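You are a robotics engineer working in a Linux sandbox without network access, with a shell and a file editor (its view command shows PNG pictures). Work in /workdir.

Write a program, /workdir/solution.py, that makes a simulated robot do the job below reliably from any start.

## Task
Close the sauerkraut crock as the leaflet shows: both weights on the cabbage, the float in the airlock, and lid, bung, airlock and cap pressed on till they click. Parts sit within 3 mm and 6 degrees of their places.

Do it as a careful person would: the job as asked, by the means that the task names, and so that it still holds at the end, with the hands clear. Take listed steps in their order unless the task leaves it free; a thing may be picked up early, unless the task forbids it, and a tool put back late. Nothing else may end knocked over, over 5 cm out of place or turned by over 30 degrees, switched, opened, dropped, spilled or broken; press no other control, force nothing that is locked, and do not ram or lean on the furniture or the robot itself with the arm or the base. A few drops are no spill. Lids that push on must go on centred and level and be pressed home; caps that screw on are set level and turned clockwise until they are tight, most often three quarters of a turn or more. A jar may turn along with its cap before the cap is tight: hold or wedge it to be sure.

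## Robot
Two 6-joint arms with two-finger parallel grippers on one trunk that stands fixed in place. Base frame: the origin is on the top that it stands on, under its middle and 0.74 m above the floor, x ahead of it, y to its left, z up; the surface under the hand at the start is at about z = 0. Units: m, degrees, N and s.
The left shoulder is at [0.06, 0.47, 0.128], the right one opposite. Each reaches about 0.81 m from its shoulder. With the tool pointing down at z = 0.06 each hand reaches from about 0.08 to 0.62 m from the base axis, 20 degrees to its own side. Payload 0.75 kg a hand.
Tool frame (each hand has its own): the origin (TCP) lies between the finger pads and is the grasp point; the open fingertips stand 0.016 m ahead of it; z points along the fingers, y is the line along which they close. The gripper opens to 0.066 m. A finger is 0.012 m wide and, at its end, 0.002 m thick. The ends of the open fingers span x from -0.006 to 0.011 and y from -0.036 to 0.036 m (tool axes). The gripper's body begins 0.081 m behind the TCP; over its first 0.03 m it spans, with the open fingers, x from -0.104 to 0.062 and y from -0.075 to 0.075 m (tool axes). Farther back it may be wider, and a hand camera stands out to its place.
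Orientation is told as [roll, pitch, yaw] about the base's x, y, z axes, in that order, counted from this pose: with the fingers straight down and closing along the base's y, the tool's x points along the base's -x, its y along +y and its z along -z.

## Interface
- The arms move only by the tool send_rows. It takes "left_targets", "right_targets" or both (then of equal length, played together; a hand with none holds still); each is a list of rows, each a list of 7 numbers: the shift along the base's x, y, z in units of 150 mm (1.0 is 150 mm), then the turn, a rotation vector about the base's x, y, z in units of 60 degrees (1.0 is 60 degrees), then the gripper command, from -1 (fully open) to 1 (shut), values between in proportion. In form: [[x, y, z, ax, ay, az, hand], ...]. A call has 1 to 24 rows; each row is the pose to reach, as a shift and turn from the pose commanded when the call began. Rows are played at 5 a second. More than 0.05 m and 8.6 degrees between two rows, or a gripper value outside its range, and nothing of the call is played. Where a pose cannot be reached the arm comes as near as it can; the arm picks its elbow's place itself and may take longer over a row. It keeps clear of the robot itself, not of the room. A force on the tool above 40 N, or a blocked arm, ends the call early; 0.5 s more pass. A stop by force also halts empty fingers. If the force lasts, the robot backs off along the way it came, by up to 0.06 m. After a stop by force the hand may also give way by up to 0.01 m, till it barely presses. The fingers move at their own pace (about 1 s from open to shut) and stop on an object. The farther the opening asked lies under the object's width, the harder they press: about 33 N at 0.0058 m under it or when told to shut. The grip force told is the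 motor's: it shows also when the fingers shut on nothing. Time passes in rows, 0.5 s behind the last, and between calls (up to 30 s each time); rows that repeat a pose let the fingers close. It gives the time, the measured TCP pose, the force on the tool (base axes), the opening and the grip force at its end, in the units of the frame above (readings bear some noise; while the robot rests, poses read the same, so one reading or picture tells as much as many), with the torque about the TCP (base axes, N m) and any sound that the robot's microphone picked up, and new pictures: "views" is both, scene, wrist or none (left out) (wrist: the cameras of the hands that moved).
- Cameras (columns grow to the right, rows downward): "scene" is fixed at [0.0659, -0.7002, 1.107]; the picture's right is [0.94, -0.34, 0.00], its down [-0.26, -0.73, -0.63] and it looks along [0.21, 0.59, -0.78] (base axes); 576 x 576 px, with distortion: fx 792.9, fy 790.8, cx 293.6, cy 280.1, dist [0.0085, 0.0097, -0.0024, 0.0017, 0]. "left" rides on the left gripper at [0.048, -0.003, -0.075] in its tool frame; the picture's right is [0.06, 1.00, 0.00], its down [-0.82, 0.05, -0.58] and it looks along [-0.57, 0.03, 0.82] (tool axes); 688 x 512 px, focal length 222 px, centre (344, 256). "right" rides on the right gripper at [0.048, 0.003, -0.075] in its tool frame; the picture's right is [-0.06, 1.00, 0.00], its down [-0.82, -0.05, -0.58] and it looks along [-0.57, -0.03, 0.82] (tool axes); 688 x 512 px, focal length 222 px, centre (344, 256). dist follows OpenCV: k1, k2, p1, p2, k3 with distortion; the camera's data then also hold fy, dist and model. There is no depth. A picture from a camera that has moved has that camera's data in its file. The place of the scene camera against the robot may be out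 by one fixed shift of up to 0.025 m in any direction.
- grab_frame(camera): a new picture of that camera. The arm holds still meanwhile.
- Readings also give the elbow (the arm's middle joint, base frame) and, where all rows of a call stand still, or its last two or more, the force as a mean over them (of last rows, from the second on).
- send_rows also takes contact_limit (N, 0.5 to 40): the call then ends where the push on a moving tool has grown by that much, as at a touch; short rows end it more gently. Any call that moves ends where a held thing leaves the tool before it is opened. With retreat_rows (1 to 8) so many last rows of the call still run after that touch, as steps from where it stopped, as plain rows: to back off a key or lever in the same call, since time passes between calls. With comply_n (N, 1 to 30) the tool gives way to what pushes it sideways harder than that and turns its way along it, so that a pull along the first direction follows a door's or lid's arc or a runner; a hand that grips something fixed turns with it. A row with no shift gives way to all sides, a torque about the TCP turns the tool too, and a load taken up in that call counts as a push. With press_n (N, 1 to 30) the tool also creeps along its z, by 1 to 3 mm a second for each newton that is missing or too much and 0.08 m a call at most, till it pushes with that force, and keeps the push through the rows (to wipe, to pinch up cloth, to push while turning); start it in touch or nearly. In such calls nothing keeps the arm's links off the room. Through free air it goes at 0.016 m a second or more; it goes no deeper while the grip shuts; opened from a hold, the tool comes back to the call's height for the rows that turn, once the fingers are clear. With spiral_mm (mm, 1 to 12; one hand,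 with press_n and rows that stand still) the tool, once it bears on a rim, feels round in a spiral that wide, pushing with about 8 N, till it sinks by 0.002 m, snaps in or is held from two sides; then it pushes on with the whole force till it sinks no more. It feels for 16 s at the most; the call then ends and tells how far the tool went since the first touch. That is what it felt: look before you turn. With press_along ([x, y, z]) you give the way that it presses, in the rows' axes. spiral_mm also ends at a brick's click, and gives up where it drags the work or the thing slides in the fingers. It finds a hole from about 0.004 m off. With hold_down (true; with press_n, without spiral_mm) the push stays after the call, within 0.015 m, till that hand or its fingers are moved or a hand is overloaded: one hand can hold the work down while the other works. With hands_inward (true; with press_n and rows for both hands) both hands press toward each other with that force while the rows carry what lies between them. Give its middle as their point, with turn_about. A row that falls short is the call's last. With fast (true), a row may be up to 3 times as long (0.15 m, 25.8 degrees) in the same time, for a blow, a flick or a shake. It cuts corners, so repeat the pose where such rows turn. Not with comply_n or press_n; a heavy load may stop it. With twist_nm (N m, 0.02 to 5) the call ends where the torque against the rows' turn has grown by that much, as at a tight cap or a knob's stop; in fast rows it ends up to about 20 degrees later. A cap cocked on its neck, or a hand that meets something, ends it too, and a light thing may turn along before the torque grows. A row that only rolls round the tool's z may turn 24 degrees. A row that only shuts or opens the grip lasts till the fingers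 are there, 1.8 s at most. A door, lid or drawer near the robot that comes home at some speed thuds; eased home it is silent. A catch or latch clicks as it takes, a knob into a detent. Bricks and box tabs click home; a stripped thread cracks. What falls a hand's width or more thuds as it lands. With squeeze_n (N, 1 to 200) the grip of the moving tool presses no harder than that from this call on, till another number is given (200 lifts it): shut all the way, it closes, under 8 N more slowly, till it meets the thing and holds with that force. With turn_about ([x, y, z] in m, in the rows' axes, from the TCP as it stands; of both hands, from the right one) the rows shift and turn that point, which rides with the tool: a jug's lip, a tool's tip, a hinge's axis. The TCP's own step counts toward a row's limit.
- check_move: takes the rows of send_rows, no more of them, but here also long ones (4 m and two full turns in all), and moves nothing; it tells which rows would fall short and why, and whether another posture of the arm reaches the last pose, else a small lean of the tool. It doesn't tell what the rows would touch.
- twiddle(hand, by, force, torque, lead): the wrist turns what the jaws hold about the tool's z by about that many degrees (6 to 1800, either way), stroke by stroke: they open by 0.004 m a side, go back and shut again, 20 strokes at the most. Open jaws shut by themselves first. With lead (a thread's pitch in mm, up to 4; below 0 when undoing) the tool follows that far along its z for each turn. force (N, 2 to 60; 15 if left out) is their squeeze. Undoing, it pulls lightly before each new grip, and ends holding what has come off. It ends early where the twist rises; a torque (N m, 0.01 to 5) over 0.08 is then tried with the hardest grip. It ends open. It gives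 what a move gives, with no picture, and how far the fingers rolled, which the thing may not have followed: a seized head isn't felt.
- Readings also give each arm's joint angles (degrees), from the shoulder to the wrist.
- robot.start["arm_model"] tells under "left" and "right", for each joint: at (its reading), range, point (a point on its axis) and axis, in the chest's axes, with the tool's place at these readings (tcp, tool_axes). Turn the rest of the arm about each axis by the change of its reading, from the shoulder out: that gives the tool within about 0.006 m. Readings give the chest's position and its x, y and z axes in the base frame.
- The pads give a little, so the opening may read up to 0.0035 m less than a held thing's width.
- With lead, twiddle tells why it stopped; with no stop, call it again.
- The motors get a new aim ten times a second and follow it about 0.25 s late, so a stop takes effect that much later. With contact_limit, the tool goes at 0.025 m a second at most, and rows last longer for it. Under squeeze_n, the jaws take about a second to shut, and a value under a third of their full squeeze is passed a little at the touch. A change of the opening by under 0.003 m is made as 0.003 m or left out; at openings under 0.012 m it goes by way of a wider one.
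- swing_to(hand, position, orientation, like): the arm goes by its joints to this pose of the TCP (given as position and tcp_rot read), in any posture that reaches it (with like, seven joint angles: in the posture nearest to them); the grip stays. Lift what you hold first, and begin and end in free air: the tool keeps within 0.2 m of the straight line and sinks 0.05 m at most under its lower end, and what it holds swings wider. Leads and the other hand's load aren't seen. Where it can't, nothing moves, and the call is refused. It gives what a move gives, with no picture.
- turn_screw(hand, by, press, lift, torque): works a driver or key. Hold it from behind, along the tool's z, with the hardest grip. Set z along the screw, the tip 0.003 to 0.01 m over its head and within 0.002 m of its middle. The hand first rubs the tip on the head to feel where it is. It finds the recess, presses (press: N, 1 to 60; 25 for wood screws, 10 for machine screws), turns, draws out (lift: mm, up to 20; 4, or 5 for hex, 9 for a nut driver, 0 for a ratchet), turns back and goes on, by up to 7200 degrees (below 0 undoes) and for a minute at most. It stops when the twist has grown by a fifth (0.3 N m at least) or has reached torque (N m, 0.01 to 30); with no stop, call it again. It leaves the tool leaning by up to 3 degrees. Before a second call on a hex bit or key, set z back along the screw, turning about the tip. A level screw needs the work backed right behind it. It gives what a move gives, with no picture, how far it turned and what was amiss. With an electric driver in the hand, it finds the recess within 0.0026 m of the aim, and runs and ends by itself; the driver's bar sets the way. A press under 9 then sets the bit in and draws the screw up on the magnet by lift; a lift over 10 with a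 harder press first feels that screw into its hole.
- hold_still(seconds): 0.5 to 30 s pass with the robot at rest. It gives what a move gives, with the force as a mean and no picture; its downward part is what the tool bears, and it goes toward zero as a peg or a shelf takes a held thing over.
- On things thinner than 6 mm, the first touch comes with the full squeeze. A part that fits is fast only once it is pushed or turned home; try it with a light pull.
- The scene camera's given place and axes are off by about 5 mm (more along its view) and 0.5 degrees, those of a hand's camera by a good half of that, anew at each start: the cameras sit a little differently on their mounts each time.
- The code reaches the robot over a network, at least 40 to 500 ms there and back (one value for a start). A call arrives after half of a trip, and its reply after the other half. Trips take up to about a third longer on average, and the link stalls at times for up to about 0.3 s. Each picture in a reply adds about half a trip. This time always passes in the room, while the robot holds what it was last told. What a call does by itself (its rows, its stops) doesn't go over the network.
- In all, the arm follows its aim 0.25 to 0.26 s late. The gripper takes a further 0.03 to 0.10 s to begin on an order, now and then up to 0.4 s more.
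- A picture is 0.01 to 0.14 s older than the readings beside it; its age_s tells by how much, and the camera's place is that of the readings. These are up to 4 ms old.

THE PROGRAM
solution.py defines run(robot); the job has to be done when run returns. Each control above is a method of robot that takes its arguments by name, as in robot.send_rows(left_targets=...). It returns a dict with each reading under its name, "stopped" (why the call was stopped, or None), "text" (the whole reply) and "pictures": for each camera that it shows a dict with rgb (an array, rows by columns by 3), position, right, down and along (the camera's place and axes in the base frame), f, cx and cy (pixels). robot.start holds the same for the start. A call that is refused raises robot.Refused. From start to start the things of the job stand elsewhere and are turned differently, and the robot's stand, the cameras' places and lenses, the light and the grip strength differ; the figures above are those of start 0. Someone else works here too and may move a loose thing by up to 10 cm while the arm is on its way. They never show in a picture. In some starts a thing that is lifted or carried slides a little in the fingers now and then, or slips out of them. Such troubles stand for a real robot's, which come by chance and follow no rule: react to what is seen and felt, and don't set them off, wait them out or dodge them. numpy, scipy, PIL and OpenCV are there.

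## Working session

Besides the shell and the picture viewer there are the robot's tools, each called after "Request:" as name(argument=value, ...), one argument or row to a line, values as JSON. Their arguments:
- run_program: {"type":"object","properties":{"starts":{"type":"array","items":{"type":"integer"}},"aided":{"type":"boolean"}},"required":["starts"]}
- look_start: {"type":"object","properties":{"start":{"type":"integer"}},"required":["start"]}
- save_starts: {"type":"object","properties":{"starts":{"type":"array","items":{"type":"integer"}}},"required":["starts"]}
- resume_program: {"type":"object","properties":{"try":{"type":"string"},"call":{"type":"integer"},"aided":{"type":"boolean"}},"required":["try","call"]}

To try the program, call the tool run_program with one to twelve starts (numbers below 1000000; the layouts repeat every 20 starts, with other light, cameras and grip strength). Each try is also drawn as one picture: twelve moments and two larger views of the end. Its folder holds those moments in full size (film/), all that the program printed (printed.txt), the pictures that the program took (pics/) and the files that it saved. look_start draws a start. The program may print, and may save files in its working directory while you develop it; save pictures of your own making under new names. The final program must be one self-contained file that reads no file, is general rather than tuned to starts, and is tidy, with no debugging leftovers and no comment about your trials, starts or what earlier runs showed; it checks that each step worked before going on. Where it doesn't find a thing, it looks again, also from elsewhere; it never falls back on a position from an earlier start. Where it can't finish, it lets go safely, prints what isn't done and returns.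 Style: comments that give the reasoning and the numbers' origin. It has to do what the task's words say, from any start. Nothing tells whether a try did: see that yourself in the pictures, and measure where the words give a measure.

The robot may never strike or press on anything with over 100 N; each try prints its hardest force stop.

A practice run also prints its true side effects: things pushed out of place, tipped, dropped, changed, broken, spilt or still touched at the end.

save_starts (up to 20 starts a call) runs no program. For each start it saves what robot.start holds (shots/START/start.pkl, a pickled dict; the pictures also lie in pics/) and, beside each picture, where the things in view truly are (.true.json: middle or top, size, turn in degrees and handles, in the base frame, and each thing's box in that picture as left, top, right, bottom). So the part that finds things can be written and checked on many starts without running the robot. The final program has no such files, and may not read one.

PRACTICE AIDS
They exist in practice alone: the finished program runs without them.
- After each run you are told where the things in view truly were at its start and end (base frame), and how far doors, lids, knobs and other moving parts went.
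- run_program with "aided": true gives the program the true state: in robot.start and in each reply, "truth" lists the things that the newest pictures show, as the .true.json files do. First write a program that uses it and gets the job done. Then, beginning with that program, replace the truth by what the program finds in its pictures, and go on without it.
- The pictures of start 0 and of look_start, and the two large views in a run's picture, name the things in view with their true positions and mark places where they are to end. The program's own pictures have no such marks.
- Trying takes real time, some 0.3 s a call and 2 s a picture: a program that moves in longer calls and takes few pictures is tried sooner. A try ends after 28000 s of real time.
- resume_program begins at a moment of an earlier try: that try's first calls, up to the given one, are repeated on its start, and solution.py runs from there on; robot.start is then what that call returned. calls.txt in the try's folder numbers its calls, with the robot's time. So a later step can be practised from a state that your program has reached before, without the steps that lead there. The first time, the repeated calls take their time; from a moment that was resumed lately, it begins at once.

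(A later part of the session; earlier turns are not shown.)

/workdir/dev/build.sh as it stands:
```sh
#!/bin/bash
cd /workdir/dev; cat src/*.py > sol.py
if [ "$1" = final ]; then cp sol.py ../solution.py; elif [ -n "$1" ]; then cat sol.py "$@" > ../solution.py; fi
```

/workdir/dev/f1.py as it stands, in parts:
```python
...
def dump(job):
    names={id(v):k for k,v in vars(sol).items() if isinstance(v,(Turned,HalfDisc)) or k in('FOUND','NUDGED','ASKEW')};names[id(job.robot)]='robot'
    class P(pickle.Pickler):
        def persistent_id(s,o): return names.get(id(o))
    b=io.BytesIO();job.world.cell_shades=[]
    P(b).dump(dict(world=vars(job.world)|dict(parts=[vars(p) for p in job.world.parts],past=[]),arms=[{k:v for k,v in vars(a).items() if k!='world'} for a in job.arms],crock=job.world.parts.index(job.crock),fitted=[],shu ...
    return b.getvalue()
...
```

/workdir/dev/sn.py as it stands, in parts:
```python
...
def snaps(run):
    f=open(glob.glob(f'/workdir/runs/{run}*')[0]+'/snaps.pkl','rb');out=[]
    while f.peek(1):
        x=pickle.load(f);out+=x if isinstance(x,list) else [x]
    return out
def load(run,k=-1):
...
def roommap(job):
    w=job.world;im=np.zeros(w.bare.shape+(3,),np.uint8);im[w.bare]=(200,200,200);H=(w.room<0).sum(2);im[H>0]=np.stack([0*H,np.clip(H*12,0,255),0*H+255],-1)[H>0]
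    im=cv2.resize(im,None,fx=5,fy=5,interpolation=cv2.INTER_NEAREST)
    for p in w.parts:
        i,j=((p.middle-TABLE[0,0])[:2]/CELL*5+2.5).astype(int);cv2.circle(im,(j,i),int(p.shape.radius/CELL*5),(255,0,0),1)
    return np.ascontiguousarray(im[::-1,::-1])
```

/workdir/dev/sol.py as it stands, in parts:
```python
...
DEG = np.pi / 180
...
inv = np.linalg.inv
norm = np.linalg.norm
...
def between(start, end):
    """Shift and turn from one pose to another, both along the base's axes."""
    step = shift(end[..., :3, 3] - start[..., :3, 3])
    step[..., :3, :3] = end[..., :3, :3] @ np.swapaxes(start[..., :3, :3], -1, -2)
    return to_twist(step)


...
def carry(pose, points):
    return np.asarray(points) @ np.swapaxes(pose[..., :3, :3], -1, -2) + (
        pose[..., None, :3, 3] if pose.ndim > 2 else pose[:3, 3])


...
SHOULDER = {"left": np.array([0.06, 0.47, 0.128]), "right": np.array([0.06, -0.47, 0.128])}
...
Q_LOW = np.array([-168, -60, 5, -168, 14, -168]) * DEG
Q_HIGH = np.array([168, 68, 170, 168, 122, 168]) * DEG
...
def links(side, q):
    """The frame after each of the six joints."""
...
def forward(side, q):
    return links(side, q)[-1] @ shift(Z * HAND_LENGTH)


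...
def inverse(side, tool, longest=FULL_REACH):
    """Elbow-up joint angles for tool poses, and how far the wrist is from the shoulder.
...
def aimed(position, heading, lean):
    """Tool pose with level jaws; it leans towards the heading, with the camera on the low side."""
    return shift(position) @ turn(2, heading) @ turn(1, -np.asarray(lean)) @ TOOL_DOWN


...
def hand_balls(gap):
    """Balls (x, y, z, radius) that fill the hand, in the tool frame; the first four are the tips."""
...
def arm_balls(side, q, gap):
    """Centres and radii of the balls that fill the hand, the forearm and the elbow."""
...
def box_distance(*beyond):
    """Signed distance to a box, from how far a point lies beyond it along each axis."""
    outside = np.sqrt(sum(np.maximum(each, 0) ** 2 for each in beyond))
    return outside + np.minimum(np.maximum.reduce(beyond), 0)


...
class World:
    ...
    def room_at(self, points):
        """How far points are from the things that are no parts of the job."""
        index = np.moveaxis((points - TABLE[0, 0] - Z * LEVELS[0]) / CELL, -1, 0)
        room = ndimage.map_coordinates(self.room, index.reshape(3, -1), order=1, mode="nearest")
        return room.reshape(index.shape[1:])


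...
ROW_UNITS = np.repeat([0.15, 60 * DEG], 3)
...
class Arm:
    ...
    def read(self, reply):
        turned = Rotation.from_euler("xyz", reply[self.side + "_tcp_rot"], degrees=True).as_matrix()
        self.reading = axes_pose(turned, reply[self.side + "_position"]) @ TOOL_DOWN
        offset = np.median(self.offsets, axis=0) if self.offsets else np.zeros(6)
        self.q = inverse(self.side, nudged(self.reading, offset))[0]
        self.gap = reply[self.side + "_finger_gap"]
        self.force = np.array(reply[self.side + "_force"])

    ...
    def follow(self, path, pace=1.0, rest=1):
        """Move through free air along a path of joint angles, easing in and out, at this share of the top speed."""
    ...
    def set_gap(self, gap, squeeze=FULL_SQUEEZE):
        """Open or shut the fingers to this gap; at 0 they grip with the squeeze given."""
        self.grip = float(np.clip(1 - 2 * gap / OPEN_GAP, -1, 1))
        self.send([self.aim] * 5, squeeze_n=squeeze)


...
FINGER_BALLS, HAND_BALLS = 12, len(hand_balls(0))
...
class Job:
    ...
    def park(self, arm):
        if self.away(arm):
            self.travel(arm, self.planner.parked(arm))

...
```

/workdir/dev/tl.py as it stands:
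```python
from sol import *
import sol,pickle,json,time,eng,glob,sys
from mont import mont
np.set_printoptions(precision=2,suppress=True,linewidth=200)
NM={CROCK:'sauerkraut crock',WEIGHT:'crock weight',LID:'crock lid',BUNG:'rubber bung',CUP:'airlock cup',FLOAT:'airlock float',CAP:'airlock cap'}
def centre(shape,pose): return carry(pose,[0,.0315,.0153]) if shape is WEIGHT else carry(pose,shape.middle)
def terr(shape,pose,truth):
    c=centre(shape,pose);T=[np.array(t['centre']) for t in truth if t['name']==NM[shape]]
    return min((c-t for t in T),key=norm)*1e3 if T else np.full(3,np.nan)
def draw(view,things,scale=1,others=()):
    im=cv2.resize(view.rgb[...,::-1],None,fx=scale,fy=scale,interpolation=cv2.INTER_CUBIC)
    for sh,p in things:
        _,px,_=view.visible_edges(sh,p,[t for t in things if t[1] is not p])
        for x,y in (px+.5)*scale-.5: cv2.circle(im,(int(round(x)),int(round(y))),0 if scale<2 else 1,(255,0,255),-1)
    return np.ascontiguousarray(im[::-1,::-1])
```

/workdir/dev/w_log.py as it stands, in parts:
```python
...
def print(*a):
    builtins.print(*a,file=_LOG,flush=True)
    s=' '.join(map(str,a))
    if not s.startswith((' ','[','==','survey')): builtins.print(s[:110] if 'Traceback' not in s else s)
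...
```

```bash
cd /workdir/runs; awk '/== take float/{n++} n>=1' 034_start440/detail.txt | head -60 | cut -c1-330
```

```text
== take float left  1.8 lean 15 at [203. 469.  17.] to [337.  84. 209.]
[313] t682 look l gap 49.6 | float err[-2.1 -0.4 -0.5] tilt 0.4/0 sup 0.84
[315] t684 look l gap 49.6 | float err[-2.1 -0.4 -0.5] tilt 0.5/0 sup 0.89
  [317] send_rows: None ["left hand out of reach, approached as far as the arm can: row 1 (row 1: the arm would meet the robot's body; short by 0.006 m and 0.0 degrees)"]
   lower 18.1 from [-0.1  0.4 29.2] via [-0.6  0.1 21.7] [-0.3  0.6 18.1] ang [0.  0.1 0.3] F[1.6 0.4 2.5]
Setback: the fingers met something beside the float
== take float left  1.8 lean 15 at [203. 469.  18.] to [337.  84. 209.]
[325] t710 look l gap 49.6 | float err[-2.2 -0.2 -0.6] tilt 0.5/0 sup 0.98
[327] t712 look l gap 49.6 | float err[-2.3 -0.1 -0.7] tilt 0.5/0 sup 0.97
  [328] send_rows: None ["left hand out of reach, approached as far as the arm can: row 1 (row 1: the arm would meet the robot's body; short by 0.006 m and 0.0 degrees)"]
   lower 25.6 from [ 0.5 -0.3 29.6] via [-0.6 -0.5 25.6] ang [-0.2  0.7 -0.4] F[1.  0.8 2.3]
Setback: the fingers met something beside the float
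== take float left  2.1 lean 8 at [203. 469.  17.] to [337.  84. 209.]
   relocate float [-1.1 -0.5  3.5]mm [ 0.2 -0.8 -1.5]deg
[335] t731 look l gap 49.6 | float err[-2.9 -0.  -0.1] tilt 0.3/0 sup 0.77
   relocate float [-1.  -0.7  3.3]mm [ 0.8 -1.4  0.4]deg
[337] t733 look l gap 49.6 | float err[-3.2 -0.2 -0.1] tilt 0.3/0 sup 0.78
  [338] send_rows: None ["left hand out of reach, approached as far as the arm can: row 1 (row 1: the arm would meet the robot's body; short by 0.004 m and 0.0 degrees)"]
   lower 27.1 from [ 0.1  0.6 29.2] via [ 0.4  0.6 27.1] ang [-0.1  0.4  0.5] F[0.3 0.7 2.1]
Setback: the fingers met something beside the float
== take float left  2.2 lean 8 at [202. 469.  18.] to [337.  84. 209.]
[344] t747 look l gap 49.6 | float err[-3.2 -0.1 -0.1] tilt 0.6/0 sup 0.89
[346] t749 look l gap 49.6 | float err[-3.1 -0.  -0. ] tilt 1.0/0 sup 0.89
  [348] send_rows: None ["left hand out of reach, approached as far as the arm can: row 1 (row 1: the arm would meet the robot's body; short by 0.005 m and 1.0 degrees)"]
   lower 22.1 from [-0.8 -0.3 29.9] via [-0.3  0.7 22.3] [-0.5  0.7 22.1] ang [-0.2  0.5  0.1] F[ 0.2 -0.5  2.6]
Setback: the fingers met something beside the float
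== take float left  2.8 lean 15 at [202. 469.  18.] to [337.  84. 209.]
   relocate float [ 0.7 -1.7  3. ]mm [1.2 0.5 4.4]deg
[355] t768 look l gap 49.6 | float err[-2.4 -1.  -0.1] tilt 0.3/0 sup 0.92
  [356] send_rows: None ["left hand out of reach, approached as far as the arm can: row 4 (row 4: the arm would meet the robot's body; short by 0.006 m and 1.0 degrees)"]
Setback: the left arm was stopped: out of reach
== take float left  2.7 lean 15 at [203. 468.  18.] to [337.  84. 209.]
[363] t789 look l gap 49.6 | float err[-2.5 -0.5 -0.2] tilt 0.4/0 sup 0.98
  [364] send_rows: None ["left hand out of reach, approached as far as the arm can: row 3 (row 3: the arm would meet the robot's body; short by 0.004 m and 0.0 degrees)"]
Setback: the left arm was stopped: out of reach
== take float left  3.3 lean 15 at [203. 468.  18.] to [337.  84. 209.]
[370] t803 look l gap 49.6 | float err[-2.5 -0.4 -0.2] tilt 0.5/0 sup 0.96
[372] t805 look l gap 49.6 | float err[-2.5 -0.3 -0.2] tilt 0.6/0 sup 0.97
   lower -0.4 from [-1.5  0.3 29.2] via [-0.3 -0.1 20.7] [-0.4 -0.2 11.3] [0.5 0.  4. ] [-0.5 -0.1  1. ] [-0.6 -0.2 -0.4] ang [ 0.   0.3 -0.2] F[-0.1  0.6  1.8]
[381] t820 look l gap 22.4 | held float err[-2.9  0.1  0. ] tilt 1.2/1 sup 0.99 slid [0.2 0.1 0.2]mm [-0.  -0.1  0. ]deg
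== insert float at 209.2 q [-54.  13.  70.  -1.  81.  -3.] lean 16
  [382] send_rows: None ['heard: thud, thud']
DROP float at [334. 364. 251.] tilt 13
Setback: the left arm was stopped: the held thing left the tool
   found [389..398] float level [303. 621.  11.] err[-2.6  0.6 -0.8] tilt 90.0/90
== take float left  6.8 lean 45 at [303. 621.  11.] to [337.  84. 209.]
[402] t880 look l gap 49.6 | float err[-2.2  0.  -0.7] tilt 90.1/90 sup 0.94
[404] t882 look l gap 49.6 | float err[-2.2  0.1 -0.7] tilt 90.2/90 sup 0.99
   lower 0.9 from [-0.2 -0.7 29.6] via [ 0.7 -0.7 20.5] [-0.5  0.2 12.2] [-0.2 -0.3  3.5] [ 0.  -0.5  0.9] ang [ 0.1  0.7 -0.4] F[0.4 0.2 2.4]
[412] t896 look l gap 22.4 | held float err[-2.3  0.1 -0.3] tilt 90.4/90 sup 0.99 slid [ 0.3 -0.1 -0.2]mm [-0.1  0.   0. ]deg
== insert float at 209.2 q [-55.  -6. 103.   3.  37.  -6.] lean 45
[415] t907 look l gap 22.4 | crock err[-3.5  0.2 -0.4] tilt 0.2/0 sup 0.96 | held float err[-4.3 -0.   0.9] tilt 0.2/0 sup 0.98 slid [-0.   0.1  0.1]mm [-0. -0.  0.]deg
   lower -2.2 from [-2.2  2.6 33.8] via [-0.7  0.3 26. ] [-1.1  0.3 20. ] [ 0.2  0.1 10.3] [0.4 0.8 3.7] [-0.  -1.1 -0.2] [-0.1 -1.1 -0.6] [-0.3  0.5 -2.2] ang [ 0.9  0.2 -0.1] F[-0.9  1.7  0.3]
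[423] t918 look l gap 22.4 | crock err[-3.5  0.3 -0.3] tilt 0.2/0 sup 0.98 | held float err[-3.3 -0.1  0.9] tilt 0.9/1 sup 0.98 slid [ 0.  -0.1 -0. ]mm [-0.1  0.  -0. ]deg
   lower 0.5 from [-0.4  0.8 16.8] via [-0.5 -0.5 10.7] [-0.8 -0.4  4.1] [1.5 0.9 2. ] [0.7 0.  0.5] ang [0.5 0.  0.3] F[ 1.6 -0.4  2.1]
   lower 0.8 from [0.6 0.  9.5] via [-1.  -0.4  2.6] [-1.2 -1.   1.2] [-0.5 -0.4  0.8] ang [ 0.3 -0.1 -0.1] F[ 0.6 -0.8  2.4]
[434] t937 look l gap 65.6 | float err[-4.6 -0.2  0.1] tilt 0.1/0 sup 0.76
   sits float True [-0.7  0.5  0. ]mm [  0.1  -0.1 -50. ]deg
== take cap right  5.3 lean 38 at [565. -53.   8.] to [337.  84. 217.]
[439] t950 look r gap 65.9 | cap err[-3.  -0.9  0.1] tilt 0.4/0 sup 0.99
```

```bash
cd /workdir/runs; grep -H "== take float" */detail.txt | grep -E "at \[ ?(19|20|21)[0-9]\. +4[5-8]" | cut -c1-140; grep -c "meet the robot" */detail.txt | grep -v ":0"; cd ../dev; cat > x6.py <<'E'
from sn import *
L=pickle.load(open('/workdir/runs/034_start440/log.pkl','rb'))
S=snaps('034_start440');print([c for c,b in S])
job=load('034_start440',[i for i,(c,b) in enumerate(S) if c<313][-1]);cv2.imwrite('/workdir/tmp/rm.png',roommap(job))
arm=job.arms[0]
for c in (317,328,338,348,356,364,377):
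    arm.read(L[c][2]);cs,r=arm_balls('left',arm.q,0.05);d=norm(cs[:HAND_BALLS,:2]-SHOULDER['left'][:2],axis=1)-r[:HAND_BALLS]
    print(c,np.round(arm.q/DEG),L[c][2]['left_position'],L[c][2]['left_tcp_rot'])
    for i in np.argsort(d)[:4]: print('    ',i,np.round(cs[i]*1e3),r[i],round(d[i]*1e3),'room',round((job.world.room_at(cs[i])-r[i])*1e3))
E
python x6.py; python ov.py 034_start440 313r,335r,355r,372r 2 0.8
```

```text
019_start0/detail.txt:== take float left 2.6 lean 15 at [204. 469.  18.] to [338.  85. 206.]
025_start300/detail.txt:== take float left 2.6 lean 15 at [203. 468.  18.] to [337.  84. 206.]
027_start300/detail.txt:== take float left  2.6 lean 15 at [203. 469.  18.] to [337.  84. 206.]
029_start360/detail.txt:== take float left  1.8 lean 15 at [203. 469.  18.] to [337.  85. 209.]
030_start380/detail.txt:== take float left  1.6 lean 15 at [204. 470.  18.] to [338.  85. 209.]
031_start400/detail.txt:== take float left  1.7 lean 15 at [203. 469.  18.] to [337.  85. 209.]
034_start440/detail.txt:== take float left  1.8 lean 15 at [203. 469.  17.] to [337.  84. 209.]
034_start440/detail.txt:== take float left  1.8 lean 15 at [203. 469.  18.] to [337.  84. 209.]
034_start440/detail.txt:== take float left  2.1 lean 8 at [203. 469.  17.] to [337.  84. 209.]
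034_start440/detail.txt:== take float left  2.2 lean 8 at [202. 469.  18.] to [337.  84. 209.]
034_start440/detail.txt:== take float left  2.8 lean 15 at [202. 469.  18.] to [337.  84. 209.]
034_start440/detail.txt:== take float left  2.7 lean 15 at [203. 468.  18.] to [337.  84. 209.]
034_start440/detail.txt:== take float left  3.3 lean 15 at [203. 468.  18.] to [337.  84. 209.]
034_start440/detail.txt:6
[32, 45, 69, 69, 84, 107, 107, 121, 152, 166, 196, 209, 218, 274, 306, 320, 331, 341, 351, 359, 367, 380, 388, 411, 434, 434, 448, 457, 477, 555, 568, 593, 608]
317 [ -10.  -22.  148.    7.   68. -153.] [0.2032, 0.466, 0.0606] [1.2, -14.3, 139.6]
     33 [160. 495. 200.] 0.025 78 room 48
     32 [170. 507. 199.] 0.025 91 room 57
     24 [172. 416. 159.] 0.021 104 room 47
     18 [176. 436. 123.] 0.015 106 room 39
328 [ 12. -24. 148. -11.  69. 148.] [0.2058, 0.4654, 0.0692] [1.3, -15.6, -131.0]
     32 [165. 436. 209.] 0.025 86 room 57
     20 [165. 515. 165.] 0.021 94 room 42
     10 [172. 495. 130.] 0.015 100 room 38
     33 [177. 426. 209.] 0.025 100 room 68
338 [ -5. -40. 155.   4.  59. -36.] [0.2059, 0.4674, 0.07] [-1.1, -7.0, 28.9]
     29 [152. 509. 163.] 0.021 79 room 29
     36 [181. 459. 273.] 0.042 80 room 83
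     30 [149. 438. 152.] 0.014 80 room 28
     28 [166. 482. 164.] 0.021 86 room 42
348 [  6. -41. 157.  -7.  57.  41.] [0.2061, 0.4664, 0.0658] [-0.2, -9.1, -31.5]
     25 [148. 431. 159.] 0.021 75 room 24
     36 [178. 484. 268.] 0.042 77 room 78
     30 [149. 501. 145.] 0.014 80 room 25
     26 [164. 457. 159.] 0.021 84 room 38
356 [ -18.  -31.  150.   13.   70. -124.] [0.2005, 0.4665, 0.0798] [0.6, -13.9, 100.7]
     24 [143. 447. 178.] 0.021 66 room 28
     29 [149. 418. 171.] 0.021 82 room 31
     18 [160. 460. 142.] 0.015 85 room 33
     16 [163. 461. 116.] 0.011 92 room 28
364 [ 19. -32. 150. -16.  68. 124.] [0.2071, 0.4666, 0.0789] [2.0, -15.6, -97.9]
     20 [145. 486. 174.] 0.021 66 room 28
     25 [149. 515. 166.] 0.021 79 room 28
     10 [162. 473. 139.] 0.015 87 room 33
     8 [165. 472. 114.] 0.011 94 room 29
377 [  6. -18. 149.  -6.  63. 167.] [0.2048, 0.4659, 0.0432] [1.5, -14.8, -157.5]
     32 [153. 457. 182.] 0.025 69 room 35
     33 [160. 442. 183.] 0.025 78 room 41
     31 [187. 462. 182.] 0.018 109 room 71
     10 [187. 507. 104.] 0.015 117 room 40
```

View /workdir/tmp/m.png

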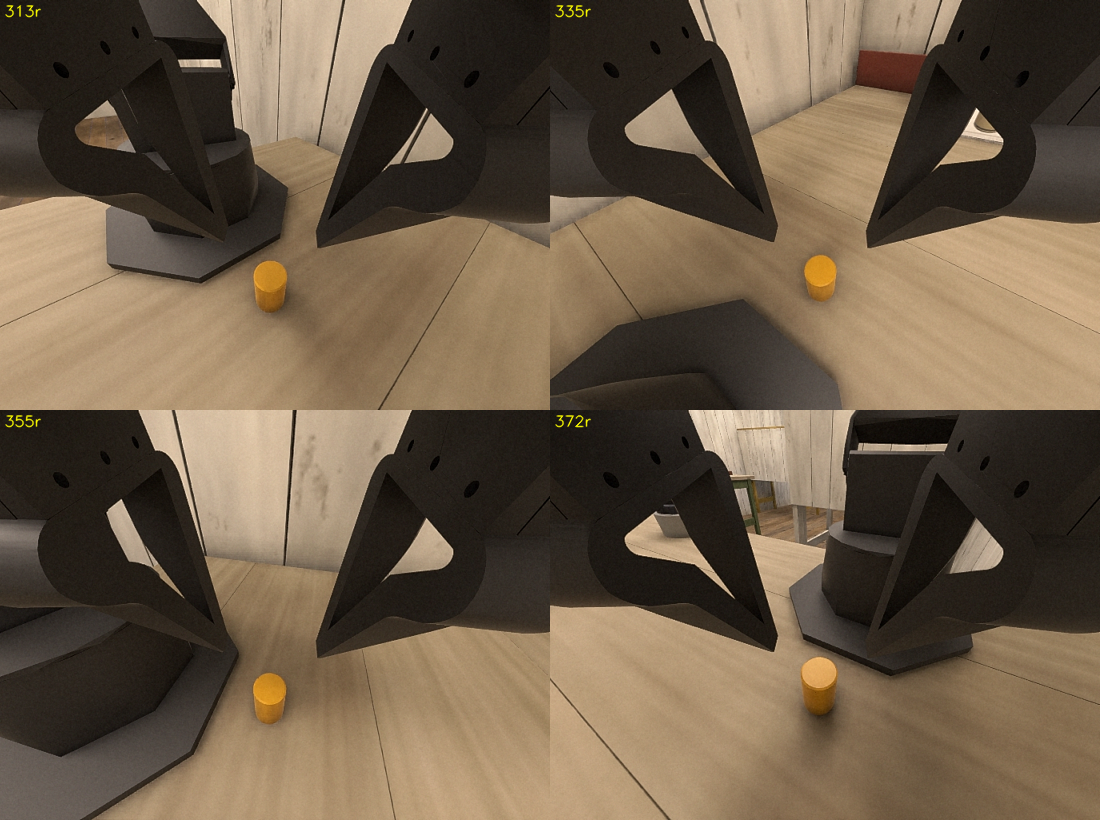

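View /workdir/runs/034_start440/film.png

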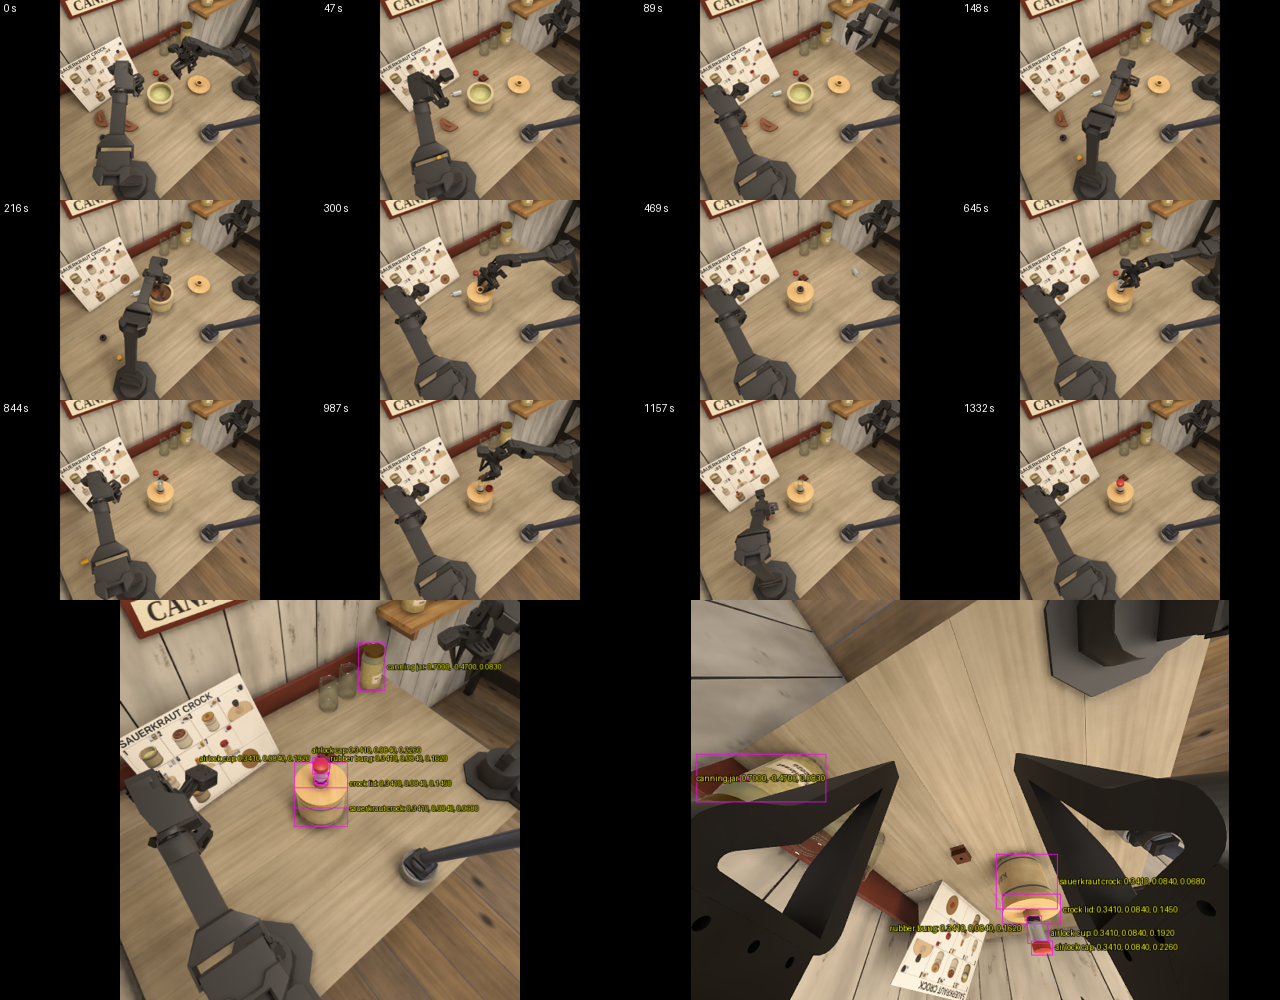

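```bash
cd /workdir/dev; cat > x7.py <<'E'
from sn import *
import re
# all lowest poses near the own stand, and whether refused
for f in sorted(glob.glob('/workdir/runs/0[23]*/log.pkl')):
    try: L=pickle.load(open(f,'rb'))
    except Exception: continue
    out=[]
    for c,(n,kw,d) in enumerate(L):
        if n!='send_rows': continue
        side='left' if 'left_targets' in kw else 'right'
        p=np.array(d[side+'_position']);r=norm(p[:2]-SHOULDER[side][:2]);ref="robot's body" in d['text'] or 'meet' in d['text']
        if (r<0.2 and p[2]<0.1) or ref: out.append((c,side,np.round(p*1e3).astype(int).tolist(),d[side+'_tcp_rot'],d[side+'_joint angles'],ref))
    if out:
        print(f.split('/')[-2],len(out))
        for o in [o for o in out if o[-1]]+[min(out,key=lambda o:o[2][2])]: print('   ',o)
E
python x7.py
```

```text
024_start210 11
    (80, 'left', [178, 315, 34], [1.4, 11.5, 39.6], [41.5, -14.7, 0.0, 147.4, 14.3, 51.5, 71.5], False)
024_start233 9
    (257, 'left', [68, 302, 40], [0.7, 31.7, -87.7], [87.9, 1.2, 0.0, 135.1, -0.6, 75.5, 0.3], False)
024_start237 1
    (35, 'left', [170, 306, 86], [3.6, -30.8, 58.8], [75.2, -6.9, 0.0, 132.8, -19.2, 79.7, 142.7], False)
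025_start300 10
    (284, 'left', [209, 464, 40], [-1.0, 14.4, -10.1], [3.2, -16.0, 0.0, 147.5, -0.8, 62.9, -6.3], False)
025_start301 9
    (166, 'left', [209, 372, 34], [-1.5, -13.5, -20.6], [35.5, -30.6, 0.0, 159.5, -3.3, 37.8, 17.1], False)
025_start317 11
    (101, 'left', [231, 456, 32], [-1.7, 29.8, -72.3], [27.4, -4.5, 0.0, 143.4, -21.2, 66.0, -31.5], False)
026_start330 9
    (78, 'left', [176, 316, 33], [1.7, 0.5, 39.8], [52.4, -15.8, 0.0, 147.8, 0.8, 49.8, 91.5], False)
026_start348 9
    (303, 'left', [184, 325, 43], [1.3, -15.3, -51.9], [50.1, -30.5, 0.0, 157.6, -1.3, 37.6, -0.7], False)
028_start368 10
    (269, 'left', [184, 325, 44], [1.0, -15.4, -51.7], [50.0, -31.0, 0.0, 157.6, -1.0, 37.9, -0.9], False)
028_start370 8
    (78, 'left', [176, 316, 33], [1.8, 0.7, 39.5], [52.3, -15.8, 0.0, 147.6, 1.0, 50.0, 91.2], False)
028_start373 8
    (247, 'left', [66, 302, 41], [0.5, 31.4, -87.9], [88.2, 0.9, 0.0, 135.2, -0.4, 75.4, 0.3], False)
028_start375 8
    (218, 'left', [165, 364, 31], [-0.9, 1.7, -37.5], [43.7, -25.2, 0.0, 155.6, 1.4, 51.4, 5.3], False)
028_start377 10
    (83, 'left', [231, 456, 32], [-1.7, 29.9, -72.3], [27.4, -4.3, 0.0, 143.4, -21.3, 65.8, -31.3], False)
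029_start360 9
    (242, 'left', [209, 466, 40], [-1.5, 14.5, -10.8], [2.4, -15.8, 0.0, 147.5, -0.7, 63.0, -7.9], False)
029_start361 9
    (162, 'left', [210, 372, 34], [-2.0, -14.0, -30.7], [31.3, -30.8, 0.0, 159.8, 3.1, 37.1, -2.0], False)
029_start393 9
    (301, 'left', [67, 302, 40], [0.5, 31.1, -88.2], [88.3, 0.7, 0.0, 135.3, -0.5, 75.2, 0.1], False)
030_start380 8
    (253, 'left', [211, 466, 42], [-1.7, 14.4, -1.2], [-0.3, -15.9, 0.0, 147.0, 1.4, 63.4, -2.2], False)
030_start381 9
    (167, 'left', [211, 372, 34], [-1.5, -14.2, -30.7], [31.7, -30.6, 0.0, 159.8, 2.0, 36.7, -0.6], False)
030_start388 8
    (268, 'left', [187, 325, 43], [1.0, -7.9, -51.3], [49.8, -24.6, 0.0, 152.6, -1.2, 44.2, -0.8], False)
032_start408 11
    (275, 'left', [187, 324, 43], [1.1, -8.5, -51.2], [49.9, -25.0, 0.0, 152.9, -1.4, 43.6, -0.3], False)
032_start410 9
    (77, 'left', [175, 315, 33], [1.6, 0.6, 39.4], [52.7, -15.9, 0.0, 147.6, 1.0, 49.9, 91.4], False)
032_start413 8
    (250, 'left', [68, 307, 45], [-1.3, -31.1, 142.4], [69.3, -4.3, 0.0, 140.2, 15.3, 72.4, -157.1], False)
032_start417 10
    (81, 'left', [232, 455, 32], [-1.9, 30.0, -72.0], [27.4, -3.9, 0.0, 143.1, -21.0, 66.1, -31.2], False)
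033_start428 9
    (343, 'left', [186, 324, 43], [0.7, -8.4, -51.1], [49.9, -25.0, 0.0, 153.0, -0.8, 43.7, -0.7], False)
033_start433 2
    (244, 'left', [68, 307, 92], [-1.3, -31.5, 143.0], [68.8, -11.3, 0.0, 136.0, 14.9, 83.5, -154.1], False)
034_start440 38
    (317, 'left', [203, 466, 61], [1.2, -14.3, 139.6], [10.1, -22.2, 0.0, 147.7, -6.6, 67.6, 153.0], True)
    (328, 'left', [206, 465, 69], [1.3, -15.6, -131.0], [-12.4, -24.3, 0.0, 147.5, 11.1, 68.9, -148.3], True)
    (338, 'left', [206, 467, 70], [-1.1, -7.0, 28.9], [5.1, -40.3, 0.0, 155.3, -3.5, 58.6, 35.5], True)
    (348, 'left', [206, 466, 66], [-0.2, -9.1, -31.5], [-6.4, -40.5, 0.0, 156.5, 6.8, 57.0, -41.3], True)
    (356, 'left', [200, 466, 80], [0.6, -13.9, 100.7], [18.3, -31.3, 0.0, 149.4, -12.6, 69.6, 124.2], True)
    (364, 'left', [207, 467, 79], [2.0, -15.6, -97.9], [-18.9, -31.8, 0.0, 150.3, 16.0, 67.6, -123.5], True)
    (377, 'left', [205, 466, 43], [1.5, -14.8, -157.5], [-6.1, -18.1, 0.0, 148.7, 6.2, 63.3, -167.0], False)
034_start441 9
    (203, 'left', [210, 374, 33], [-1.1, -13.2, -20.8], [35.1, -30.2, 0.0, 159.4, -3.5, 37.8, 16.6], False)
034_start450 9
    (83, 'left', [175, 316, 33], [2.0, 1.4, 39.4], [51.8, -15.7, 0.0, 147.6, 2.0, 50.0, 89.9], False)
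034_start457 21
    (124, 'left', [230, 456, 32], [-1.9, 29.5, -73.0], [27.3, -4.7, 0.0, 143.7, -21.3, 65.5, -32.1], False)
```

```bash
cd /workdir/dev; cat > w_cm.py <<'E'

import pickle
def run(robot):
    job=Job(robot);rng=np.random.default_rng(int(robot.start['left_position'][0]*1e4));out=[]
    for arm in job.arms:
        o=np.sign(SHOULDER[arm.side][1])
        job.park(arm)
        arm.follow([inverse(arm.side,aimed([0.3,o*0.4,0.15],0,0))[0]]);arm.set_gap(0.05)
        n=0
        while n<350:
            r=rng.uniform(.11,.26);a=-o*rng.uniform(-.2,1.7);p=SHOULDER[arm.side]*[1,1,0]+[r*np.cos(a),r*np.sin(a),rng.uniform(.02,.1)]
            tool=aimed(p,rng.uniform(-np.pi,np.pi),rng.uniform(-50,50)*DEG);q=inverse(arm.side,tool)[0]
            if (q<Q_LOW).any() or (q>Q_HIGH).any() or abs(q[3])>.6: continue
            c,rr=arm_balls(arm.side,q,.05);d=(norm(c[:HAND_BALLS,:2]-SHOULDER[arm.side][:2],axis=1)-rr[:HAND_BALLS])[FINGER_BALLS:].min()
            if d>.125 or d<.05: continue
            q0=q.copy();q0[1:3]=[-5*DEG,120*DEG];q0[4]=65*DEG
            path=np.array([arm.aim+(q0-arm.aim)*k for k in (.25,.5,.75,1)]+[q])
            rows=np.c_[between(forward(arm.side,arm.aim),forward(arm.side,path))/ROW_UNITS,np.full(5,arm.grip)]
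            try: rep=robot.check_move(**{arm.side+'_targets':rows.tolist()});t=rep['text']
            except robot.Refused as e: t='REFUSED '+str(e)
            out.append((arm.side,q,t));n+=1
            if n<3: print(t)
        job.park(arm)
    pickle.dump(out,open('cm.pkl','wb'))
E
./build.sh w_cm.py
```

```text
(no output)
```

Request:
run_program(
  starts=[440],
  aided=true,
)

```text
start 440: the program ran to its end; ended at 275 s after 708 calls; force stops 0; side effects: none; picture: runs/035_start440/film.png
truly, at the start (base frame, m): sauerkraut crock middle [0.341, 0.085, 0.068], turned 61.0 degrees; crock weight middle [0.341, 0.34, 0.016], turned 21.0 degrees; crock weight middle [0.481, 0.448, 0.016], turned -11.0 degrees; airlock float middle [0.205, 0.469, 0.018], turned -35.0 degrees; crock lid middle [0.29, -0.219, 0.018], turned 116.0 degrees; rubber bung middle [0.361, 0.486, 0.013], turned -116.0 degrees; airlock cup middle [0.5, 0.171, 0.019], turned 73.0 degrees; airlock cap middle [0.568, -0.052, 0.008], turned -35.0 degrees; leaflet middle [0.69, 0.277, 0.133], turned -84.0 degrees
truly, at the end (base frame, m): sauerkraut crock middle [0.341, 0.085, 0.068], turned 61.0 degrees; crock weight middle [0.341, 0.34, 0.016], turned 21.0 degrees; crock weight middle [0.481, 0.448, 0.016], turned -11.0 degrees; airlock float middle [0.205, 0.469, 0.018], turned -35.0 degrees; crock lid middle [0.29, -0.219, 0.018], turned 116.0 degrees; rubber bung middle [0.361, 0.486, 0.013], turned -116.0 degrees; airlock cup middle [0.5, 0.171, 0.019], turned 73.0 degrees; airlock cap middle [0.568, -0.052, 0.008], turned -35.0 degrees; canning jar middle [0.7, -0.47, 0.083], turned -77.0 degrees
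every row is in reach
every row is in reach
every row is in reach
right hand would fall short: row 5 (row 5: the arm would meet the robot's body; short by 0.006 m and 1.0 degrees; no clear posture reaches the last pose from here; it does with the tool turned by [-24.0, 13.0, -12.0] degrees about the base axes)
```

```bash
cd /workdir/dev; cat > x8.py <<'E'
from sn import *
from collections import Counter
import re
O=pickle.load(open('/workdir/runs/035_start440/cm.pkl','rb'))
print(Counter(re.sub(r'[-\d.]+','#',t)[:90] for s,q,t in O))
Q=np.array([q for s,q,t in O]);bad=np.array(["robot's body" in t for s,q,t in O]);ok=np.array(['every row' in t for s,q,t in O])
c,r=arm_balls('left',Q,.05);c=c[:,FINGER_BALLS:HAND_BALLS];r=r[FINGER_BALLS:HAND_BALLS]
d=(norm(c[...,:2]-SHOULDER['left'][:2],axis=-1)-r).min(1)
for lo in np.arange(.05,.125,.005):
    m=(d>=lo)&(d<lo+.005);print(round(lo*1e3),bad[m].sum(),ok[m].sum())
# ball in the waist frame
F=links('left',Q)[0];loc=carry(inv(F),c)
from scipy.optimize import minimize
best=[]
for x in np.arange(-.06,.07,.02):
  for z in np.arange(-.08,.12,.02):
    dd=(norm(loc-[x,0,z],axis=-1)-r).min(1);th=np.quantile(dd[bad],.99);best.append(((dd[ok]<th).sum(),x,z,th))
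print(sorted(best)[:5],ok.sum(),bad.sum())
F=links('left',Q)[1];loc=carry(inv(F),c);best=[]
for x in np.arange(-.06,.07,.02):
  for z in np.arange(-.08,.12,.02):
    dd=(norm(loc-[x,0,z],axis=-1)-r).min(1);th=np.quantile(dd[bad],.99);best.append(((dd[ok]<th).sum(),x,z,th))
print(sorted(best)[:5])
for k in np.argsort(-d*bad)[:25]:
    i=(norm(c[k,:,:2]-SHOULDER['left'][:2],axis=-1)-r).argmin();print(O[k][0],np.round(Q[k]/DEG),round(d[k]*1e3),i+12,np.round(c[k,i,2]*1e3),O[k][2][30:125])
E
python x8.py
```

```text
Counter({'every row is in reach': 402, "right hand would fall short: row # (row #: the arm would meet the robot's body; short by #": 120, "left hand would fall short: row # (row #: the arm would meet the robot's body; short by # ": 107, 'left hand would fall short: row #, # (row #: joint # at its end (# is at the shoulder); sh': 33, 'right hand would fall short: row #, # (row #: joint # at its end (# is at the shoulder); s': 32, 'left hand would fall short: row #, #, # (row #: joint # at its end (# is at the shoulder);': 2, 'right hand would fall short: row # (row #: joint # at its end (# is at the shoulder); shor': 2, 'left hand would fall short: row # (row #: joint # at its end (# is at the shoulder); short': 1, 'right hand would fall short: row #, #, # (row #: joint # at its end (# is at the shoulder)': 1})
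50 27 8
55 20 6
60 26 9
65 23 15
70 28 23
75 14 19
80 24 31
85 15 30
90 11 34
95 18 34
100 9 35
105 5 41
110 1 42
115 3 33
120 3 42
[(np.int64(289), np.float64(1.3877787807814457e-17), np.float64(-0.08), np.float64(0.14830344540863122)), (np.int64(297), np.float64(-0.01999999999999999), np.float64(-0.08), np.float64(0.16534395088225845)), (np.int64(298), np.float64(0.020000000000000018), np.float64(-0.08), np.float64(0.13509607735408138)), (np.int64(302), np.float64(-0.039999999999999994), np.float64(-0.08), np.float64(0.18282991803414134)), (np.int64(308), np.float64(0.020000000000000018), np.float64(-0.06), np.float64(0.12508642269190837))] 402 227
[(np.int64(317), np.float64(-0.01999999999999999), np.float64(0.08000000000000003), np.float64(0.16455690858456778)), (np.int64(318), np.float64(0.020000000000000018), np.float64(0.06000000000000001), np.float64(0.12129920363029387)), (np.int64(318), np.float64(0.020000000000000018), np.float64(0.08000000000000003), np.float64(0.1321356962997059)), (np.int64(318), np.float64(0.020000000000000018), np.float64(0.10000000000000005), np.float64(0.1444262277805068)), (np.int64(319), np.float64(-0.039999999999999994), np.float64(0.08000000000000003), np.float64(0.1814095434945478))]
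right [-12.  -7. 136.   2.  89.   3.] 124 13 90.0 ow 5 (row 5: the arm would meet the robot's body; short by 0.006 m and 1.0 degrees; no clear po
left [ -5.  -4. 136.   4.  92.   4.] 123 13 92.0 w 5 (row 5: the arm would meet the robot's body; short by 0.005 m and 1.0 degrees; no clear pos
right [  9.  -0. 141.  20.  85.  17.] 122 25 139.0 ow 5 (row 5: the arm would meet the robot's body; short by 0.023 m and 5.0 degrees; no clear po
left [-62. -12. 143.  10.  78.  15.] 118 30 168.0 w 5 (row 5: the arm would meet the robot's body; short by 0.006 m and 1.0 degrees; no clear pos
left [-61.   0. 143.   8.  78.   7.] 117 30 140.0 w 5 (row 5: the arm would meet the robot's body; short by 0.024 m and 5.0 degrees; no clear pos
left [-58. -14. 145.  11.  75.  19.] 116 30 164.0 w 5 (row 5: the arm would meet the robot's body; short by 0.007 m and 1.0 degrees; no clear pos
right [ 28.  -6. 147. -15.  65. -20.] 112 17 60.0 ow 5 (row 5: the arm would meet the robot's body; short by 0.009 m and 1.0 degrees; no clear po
right [ 50. -11. 149. -13.  57. -28.] 110 29 118.0 ow 5 (row 5: the arm would meet the robot's body; short by 0.004 m and 0.0 degrees; no clear po
right [ 18.  -2. 145. -11.  68. -12.] 108 13 23.0 ow 5 (row 5: the arm would meet the robot's body; short by 0.005 m and 1.0 degrees; no clear po
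right [ 33. -10. 141. -15.  88. 162.] 107 32 234.0 ow 5 (row 5: the arm would meet the robot's body; short by 0.017 m and 3.0 degrees; no clear po
right [ 11. -16. 146.  11.  77.  18.] 106 30 170.0 ow 5 (row 5: the arm would meet the robot's body; short by 0.023 m and 3.0 degrees; no clear po
right [ 30. -10. 143. -15.  75. 159.] 105 32 206.0 ow 5 (row 5: the arm would meet the robot's body; short by 0.004 m and 1.0 degrees; no clear po
left [  2.  -7. 141.  -8.  81. -10.] 104 13 64.0 w 5 (row 5: the arm would meet the robot's body; short by 0.006 m and 1.0 degrees; no clear pos
right [ 74. -15. 150.   9.  63.  19.] 104 30 132.0 ow 5 (row 5: the arm would meet the robot's body; short by 0.006 m and 1.0 degrees; no clear po
left [-38.  -8. 145.  17.  83.  17.] 104 25 148.0 w 5 (row 5: the arm would meet the robot's body; short by 0.035 m and 6.0 degrees; no clear pos
right [ 79.  -6. 144. -13.  74. -15.] 104 13 46.0 ow 5 (row 5: the arm would meet the robot's body; short by 0.006 m and 1.0 degrees; no clear po
right [  7. -13. 145.  16.  78.  21.] 104 25 154.0 ow 5 (row 5: the arm would meet the robot's body; short by 0.022 m and 3.0 degrees; no clear po
right [ 67.   6. 142. -20.  78. -14.] 103 13 37.0 ow 5 (row 5: the arm would meet the robot's body; short by 0.017 m and 4.0 degrees; no clear po
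right [ -22.   -8.  145.   16.   75. -161.] 102 33 199.0 ow 5 (row 5: the arm would meet the robot's body; short by 0.017 m and 3.0 degrees; no clear po
right [ 84.  -5. 145. -16.  74. 163.] 101 32 189.0 ow 5 (row 5: the arm would meet the robot's body; short by 0.006 m and 1.0 degrees; no clear po
right [ 98.  -2. 146.  -9.  69.  -9.] 101 13 23.0 ow 5 (row 5: the arm would meet the robot's body; short by 0.01 m and 2.0 degrees; no clear pos
right [ 92.  -7. 144. -27.  85. -25.] 100 17 114.0 ow 5 (row 5: the arm would meet the robot's body; short by 0.007 m and 1.0 degrees; no clear po
right [ 87.  -3. 145.  -9.  71. -10.] 100 13 33.0 ow 5 (row 5: the arm would meet the robot's body; short by 0.008 m and 1.0 degrees; no clear po
right [ 65. -21. 148.   7.  71.  18.] 99 30 162.0 ow 5 (row 5: the arm would meet the robot's body; short by 0.004 m and 0.0 degrees; no clear po
left [-30. -13. 149. -12.  66. -21.] 99 19 97.0 w 5 (row 5: the arm would meet the robot's body; short by 0.02 m and 2.0 degrees; no clear post
```

```bash
cd /workdir/dev; cat > x9.py <<'E'
from sn import *
import re
print(np.round(hand_balls(.05)[:20]*1e3))
O=pickle.load(open('/workdir/runs/035_start440/cm.pkl','rb'))
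O=[o for o in O if 'joint' not in o[2][:70]]
Q=np.array([q for s,q,t in O]);bad=np.array(["robot's body" in t for s,q,t in O])
c,r=arm_balls('left',Q,.05);c=c[:,:HAND_BALLS];r=r[:HAND_BALLS]
from scipy.optimize import differential_evolution
base=c-SHOULDER['left']*[1,1,0];R=np.hypot(base[...,0],base[...,1]);Zz=base[...,2]
F=links('left',Q);loc=carry(inv(F[0]),c);up=carry(inv(F[1]),c)
def score(d): return np.log1p(np.exp(np.clip(np.where(bad,d,-d)/0.003,-30,30))).mean()
def m1(p): return np.minimum((box_distance(R-p[0],Zz-p[1])-r).min(1),(box_distance(R-p[2],Zz-p[3])-r).min(1))
def m2(p): return np.minimum((box_distance(R-p[0],Zz-p[1])-r).min(1),(box_distance(loc[...,0]-p[2],abs(loc[...,1])-p[4],Zz-p[3])-r).min(1))
def m3(p): return np.minimum(m1(p),(norm(up-np.stack([0*R+p[5],0*R,np.clip(up[...,2],0,.3)],-1),axis=-1)-r-p[4]).min(1))
def m4(p): return np.minimum.reduce([(norm(base-[0,0,z],axis=-1)-r-rr).min(1) for z,rr in np.reshape(p,(-1,2))])
for name,m,b in [('2cyl',m1,[(.05,.16),(0,.1),(.03,.13),(.05,.3)]),('cyl+box',m2,[(.05,.16),(0,.1),(.03,.13),(.05,.3),(.01,.1)]),('2cyl+arm',m3,[(.05,.16),(0,.1),(.03,.13),(.05,.3),(.02,.1),(-.02,.06)]),('balls',m4,[(-.1,.3),(.03,.2)]*2)]:
    res=differential_evolution(lambda p:score(m(p)),b,maxiter=60,popsize=10,seed=1,tol=1e-3);d=m(res.x)
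    print(name,np.round(res.x,3).tolist(),round(res.fun,3),'err',((d<0)!=bad).sum(),'of',len(bad),'bad q',np.round(np.quantile(d[bad],[.5,.9,.99,1])*1e3),'ok q',np.round(np.quantile(d[~bad],[0,.01,.1,.5])*1e3))
E
python x9.py
```

```text
[[  0. -28.  14.   2.]
 [  7. -28.  14.   2.]
 [  0.  26.  14.   2.]
 [  7.  26.  14.   2.]
 [ -2. -31.   2.   5.]
 [  8. -31.   2.   5.]
 [ -5. -35. -14.   8.]
 [  9. -35. -14.   8.]
 [-10. -40. -35.  11.]
 [ 13. -40. -35.  11.]
 [-16. -43. -60.  15.]
 [ 18. -43. -60.  15.]
 [ -2.  29.   2.   5.]
 [  8.  29.   2.   5.]
 [ -5.  33. -14.   8.]
 [  9.  33. -14.   8.]
 [-10.  38. -35.  11.]
 [ 13.  38. -35.  11.]
 [-16.  41. -60.  15.]
 [ 18.  41. -60.  15.]]
2cyl [0.103, 0.092, 0.109, 0.082] 0.114 err 28 of 629 bad q [-11.  -1.   4.   5.] ok q [-5. -3.  4. 22.]
cyl+box [0.109, 0.083, 0.089, 0.092, 0.065] 0.116 err 32 of 629 bad q [-11.  -2.   5.   5.] ok q [-5. -2.  4. 21.]
2cyl+arm [0.109, 0.082, 0.103, 0.092, 0.023, 0.006] 0.114 err 27 of 629 bad q [-11.  -1.   4.   5.] ok q [-5. -3.  4. 22.]
balls [-0.068, 0.121, 0.035, 0.115] 0.165 err 43 of 629 bad q [-13.  -0.   7.   7.] ok q [-20.  -6.   4.  23.]
```

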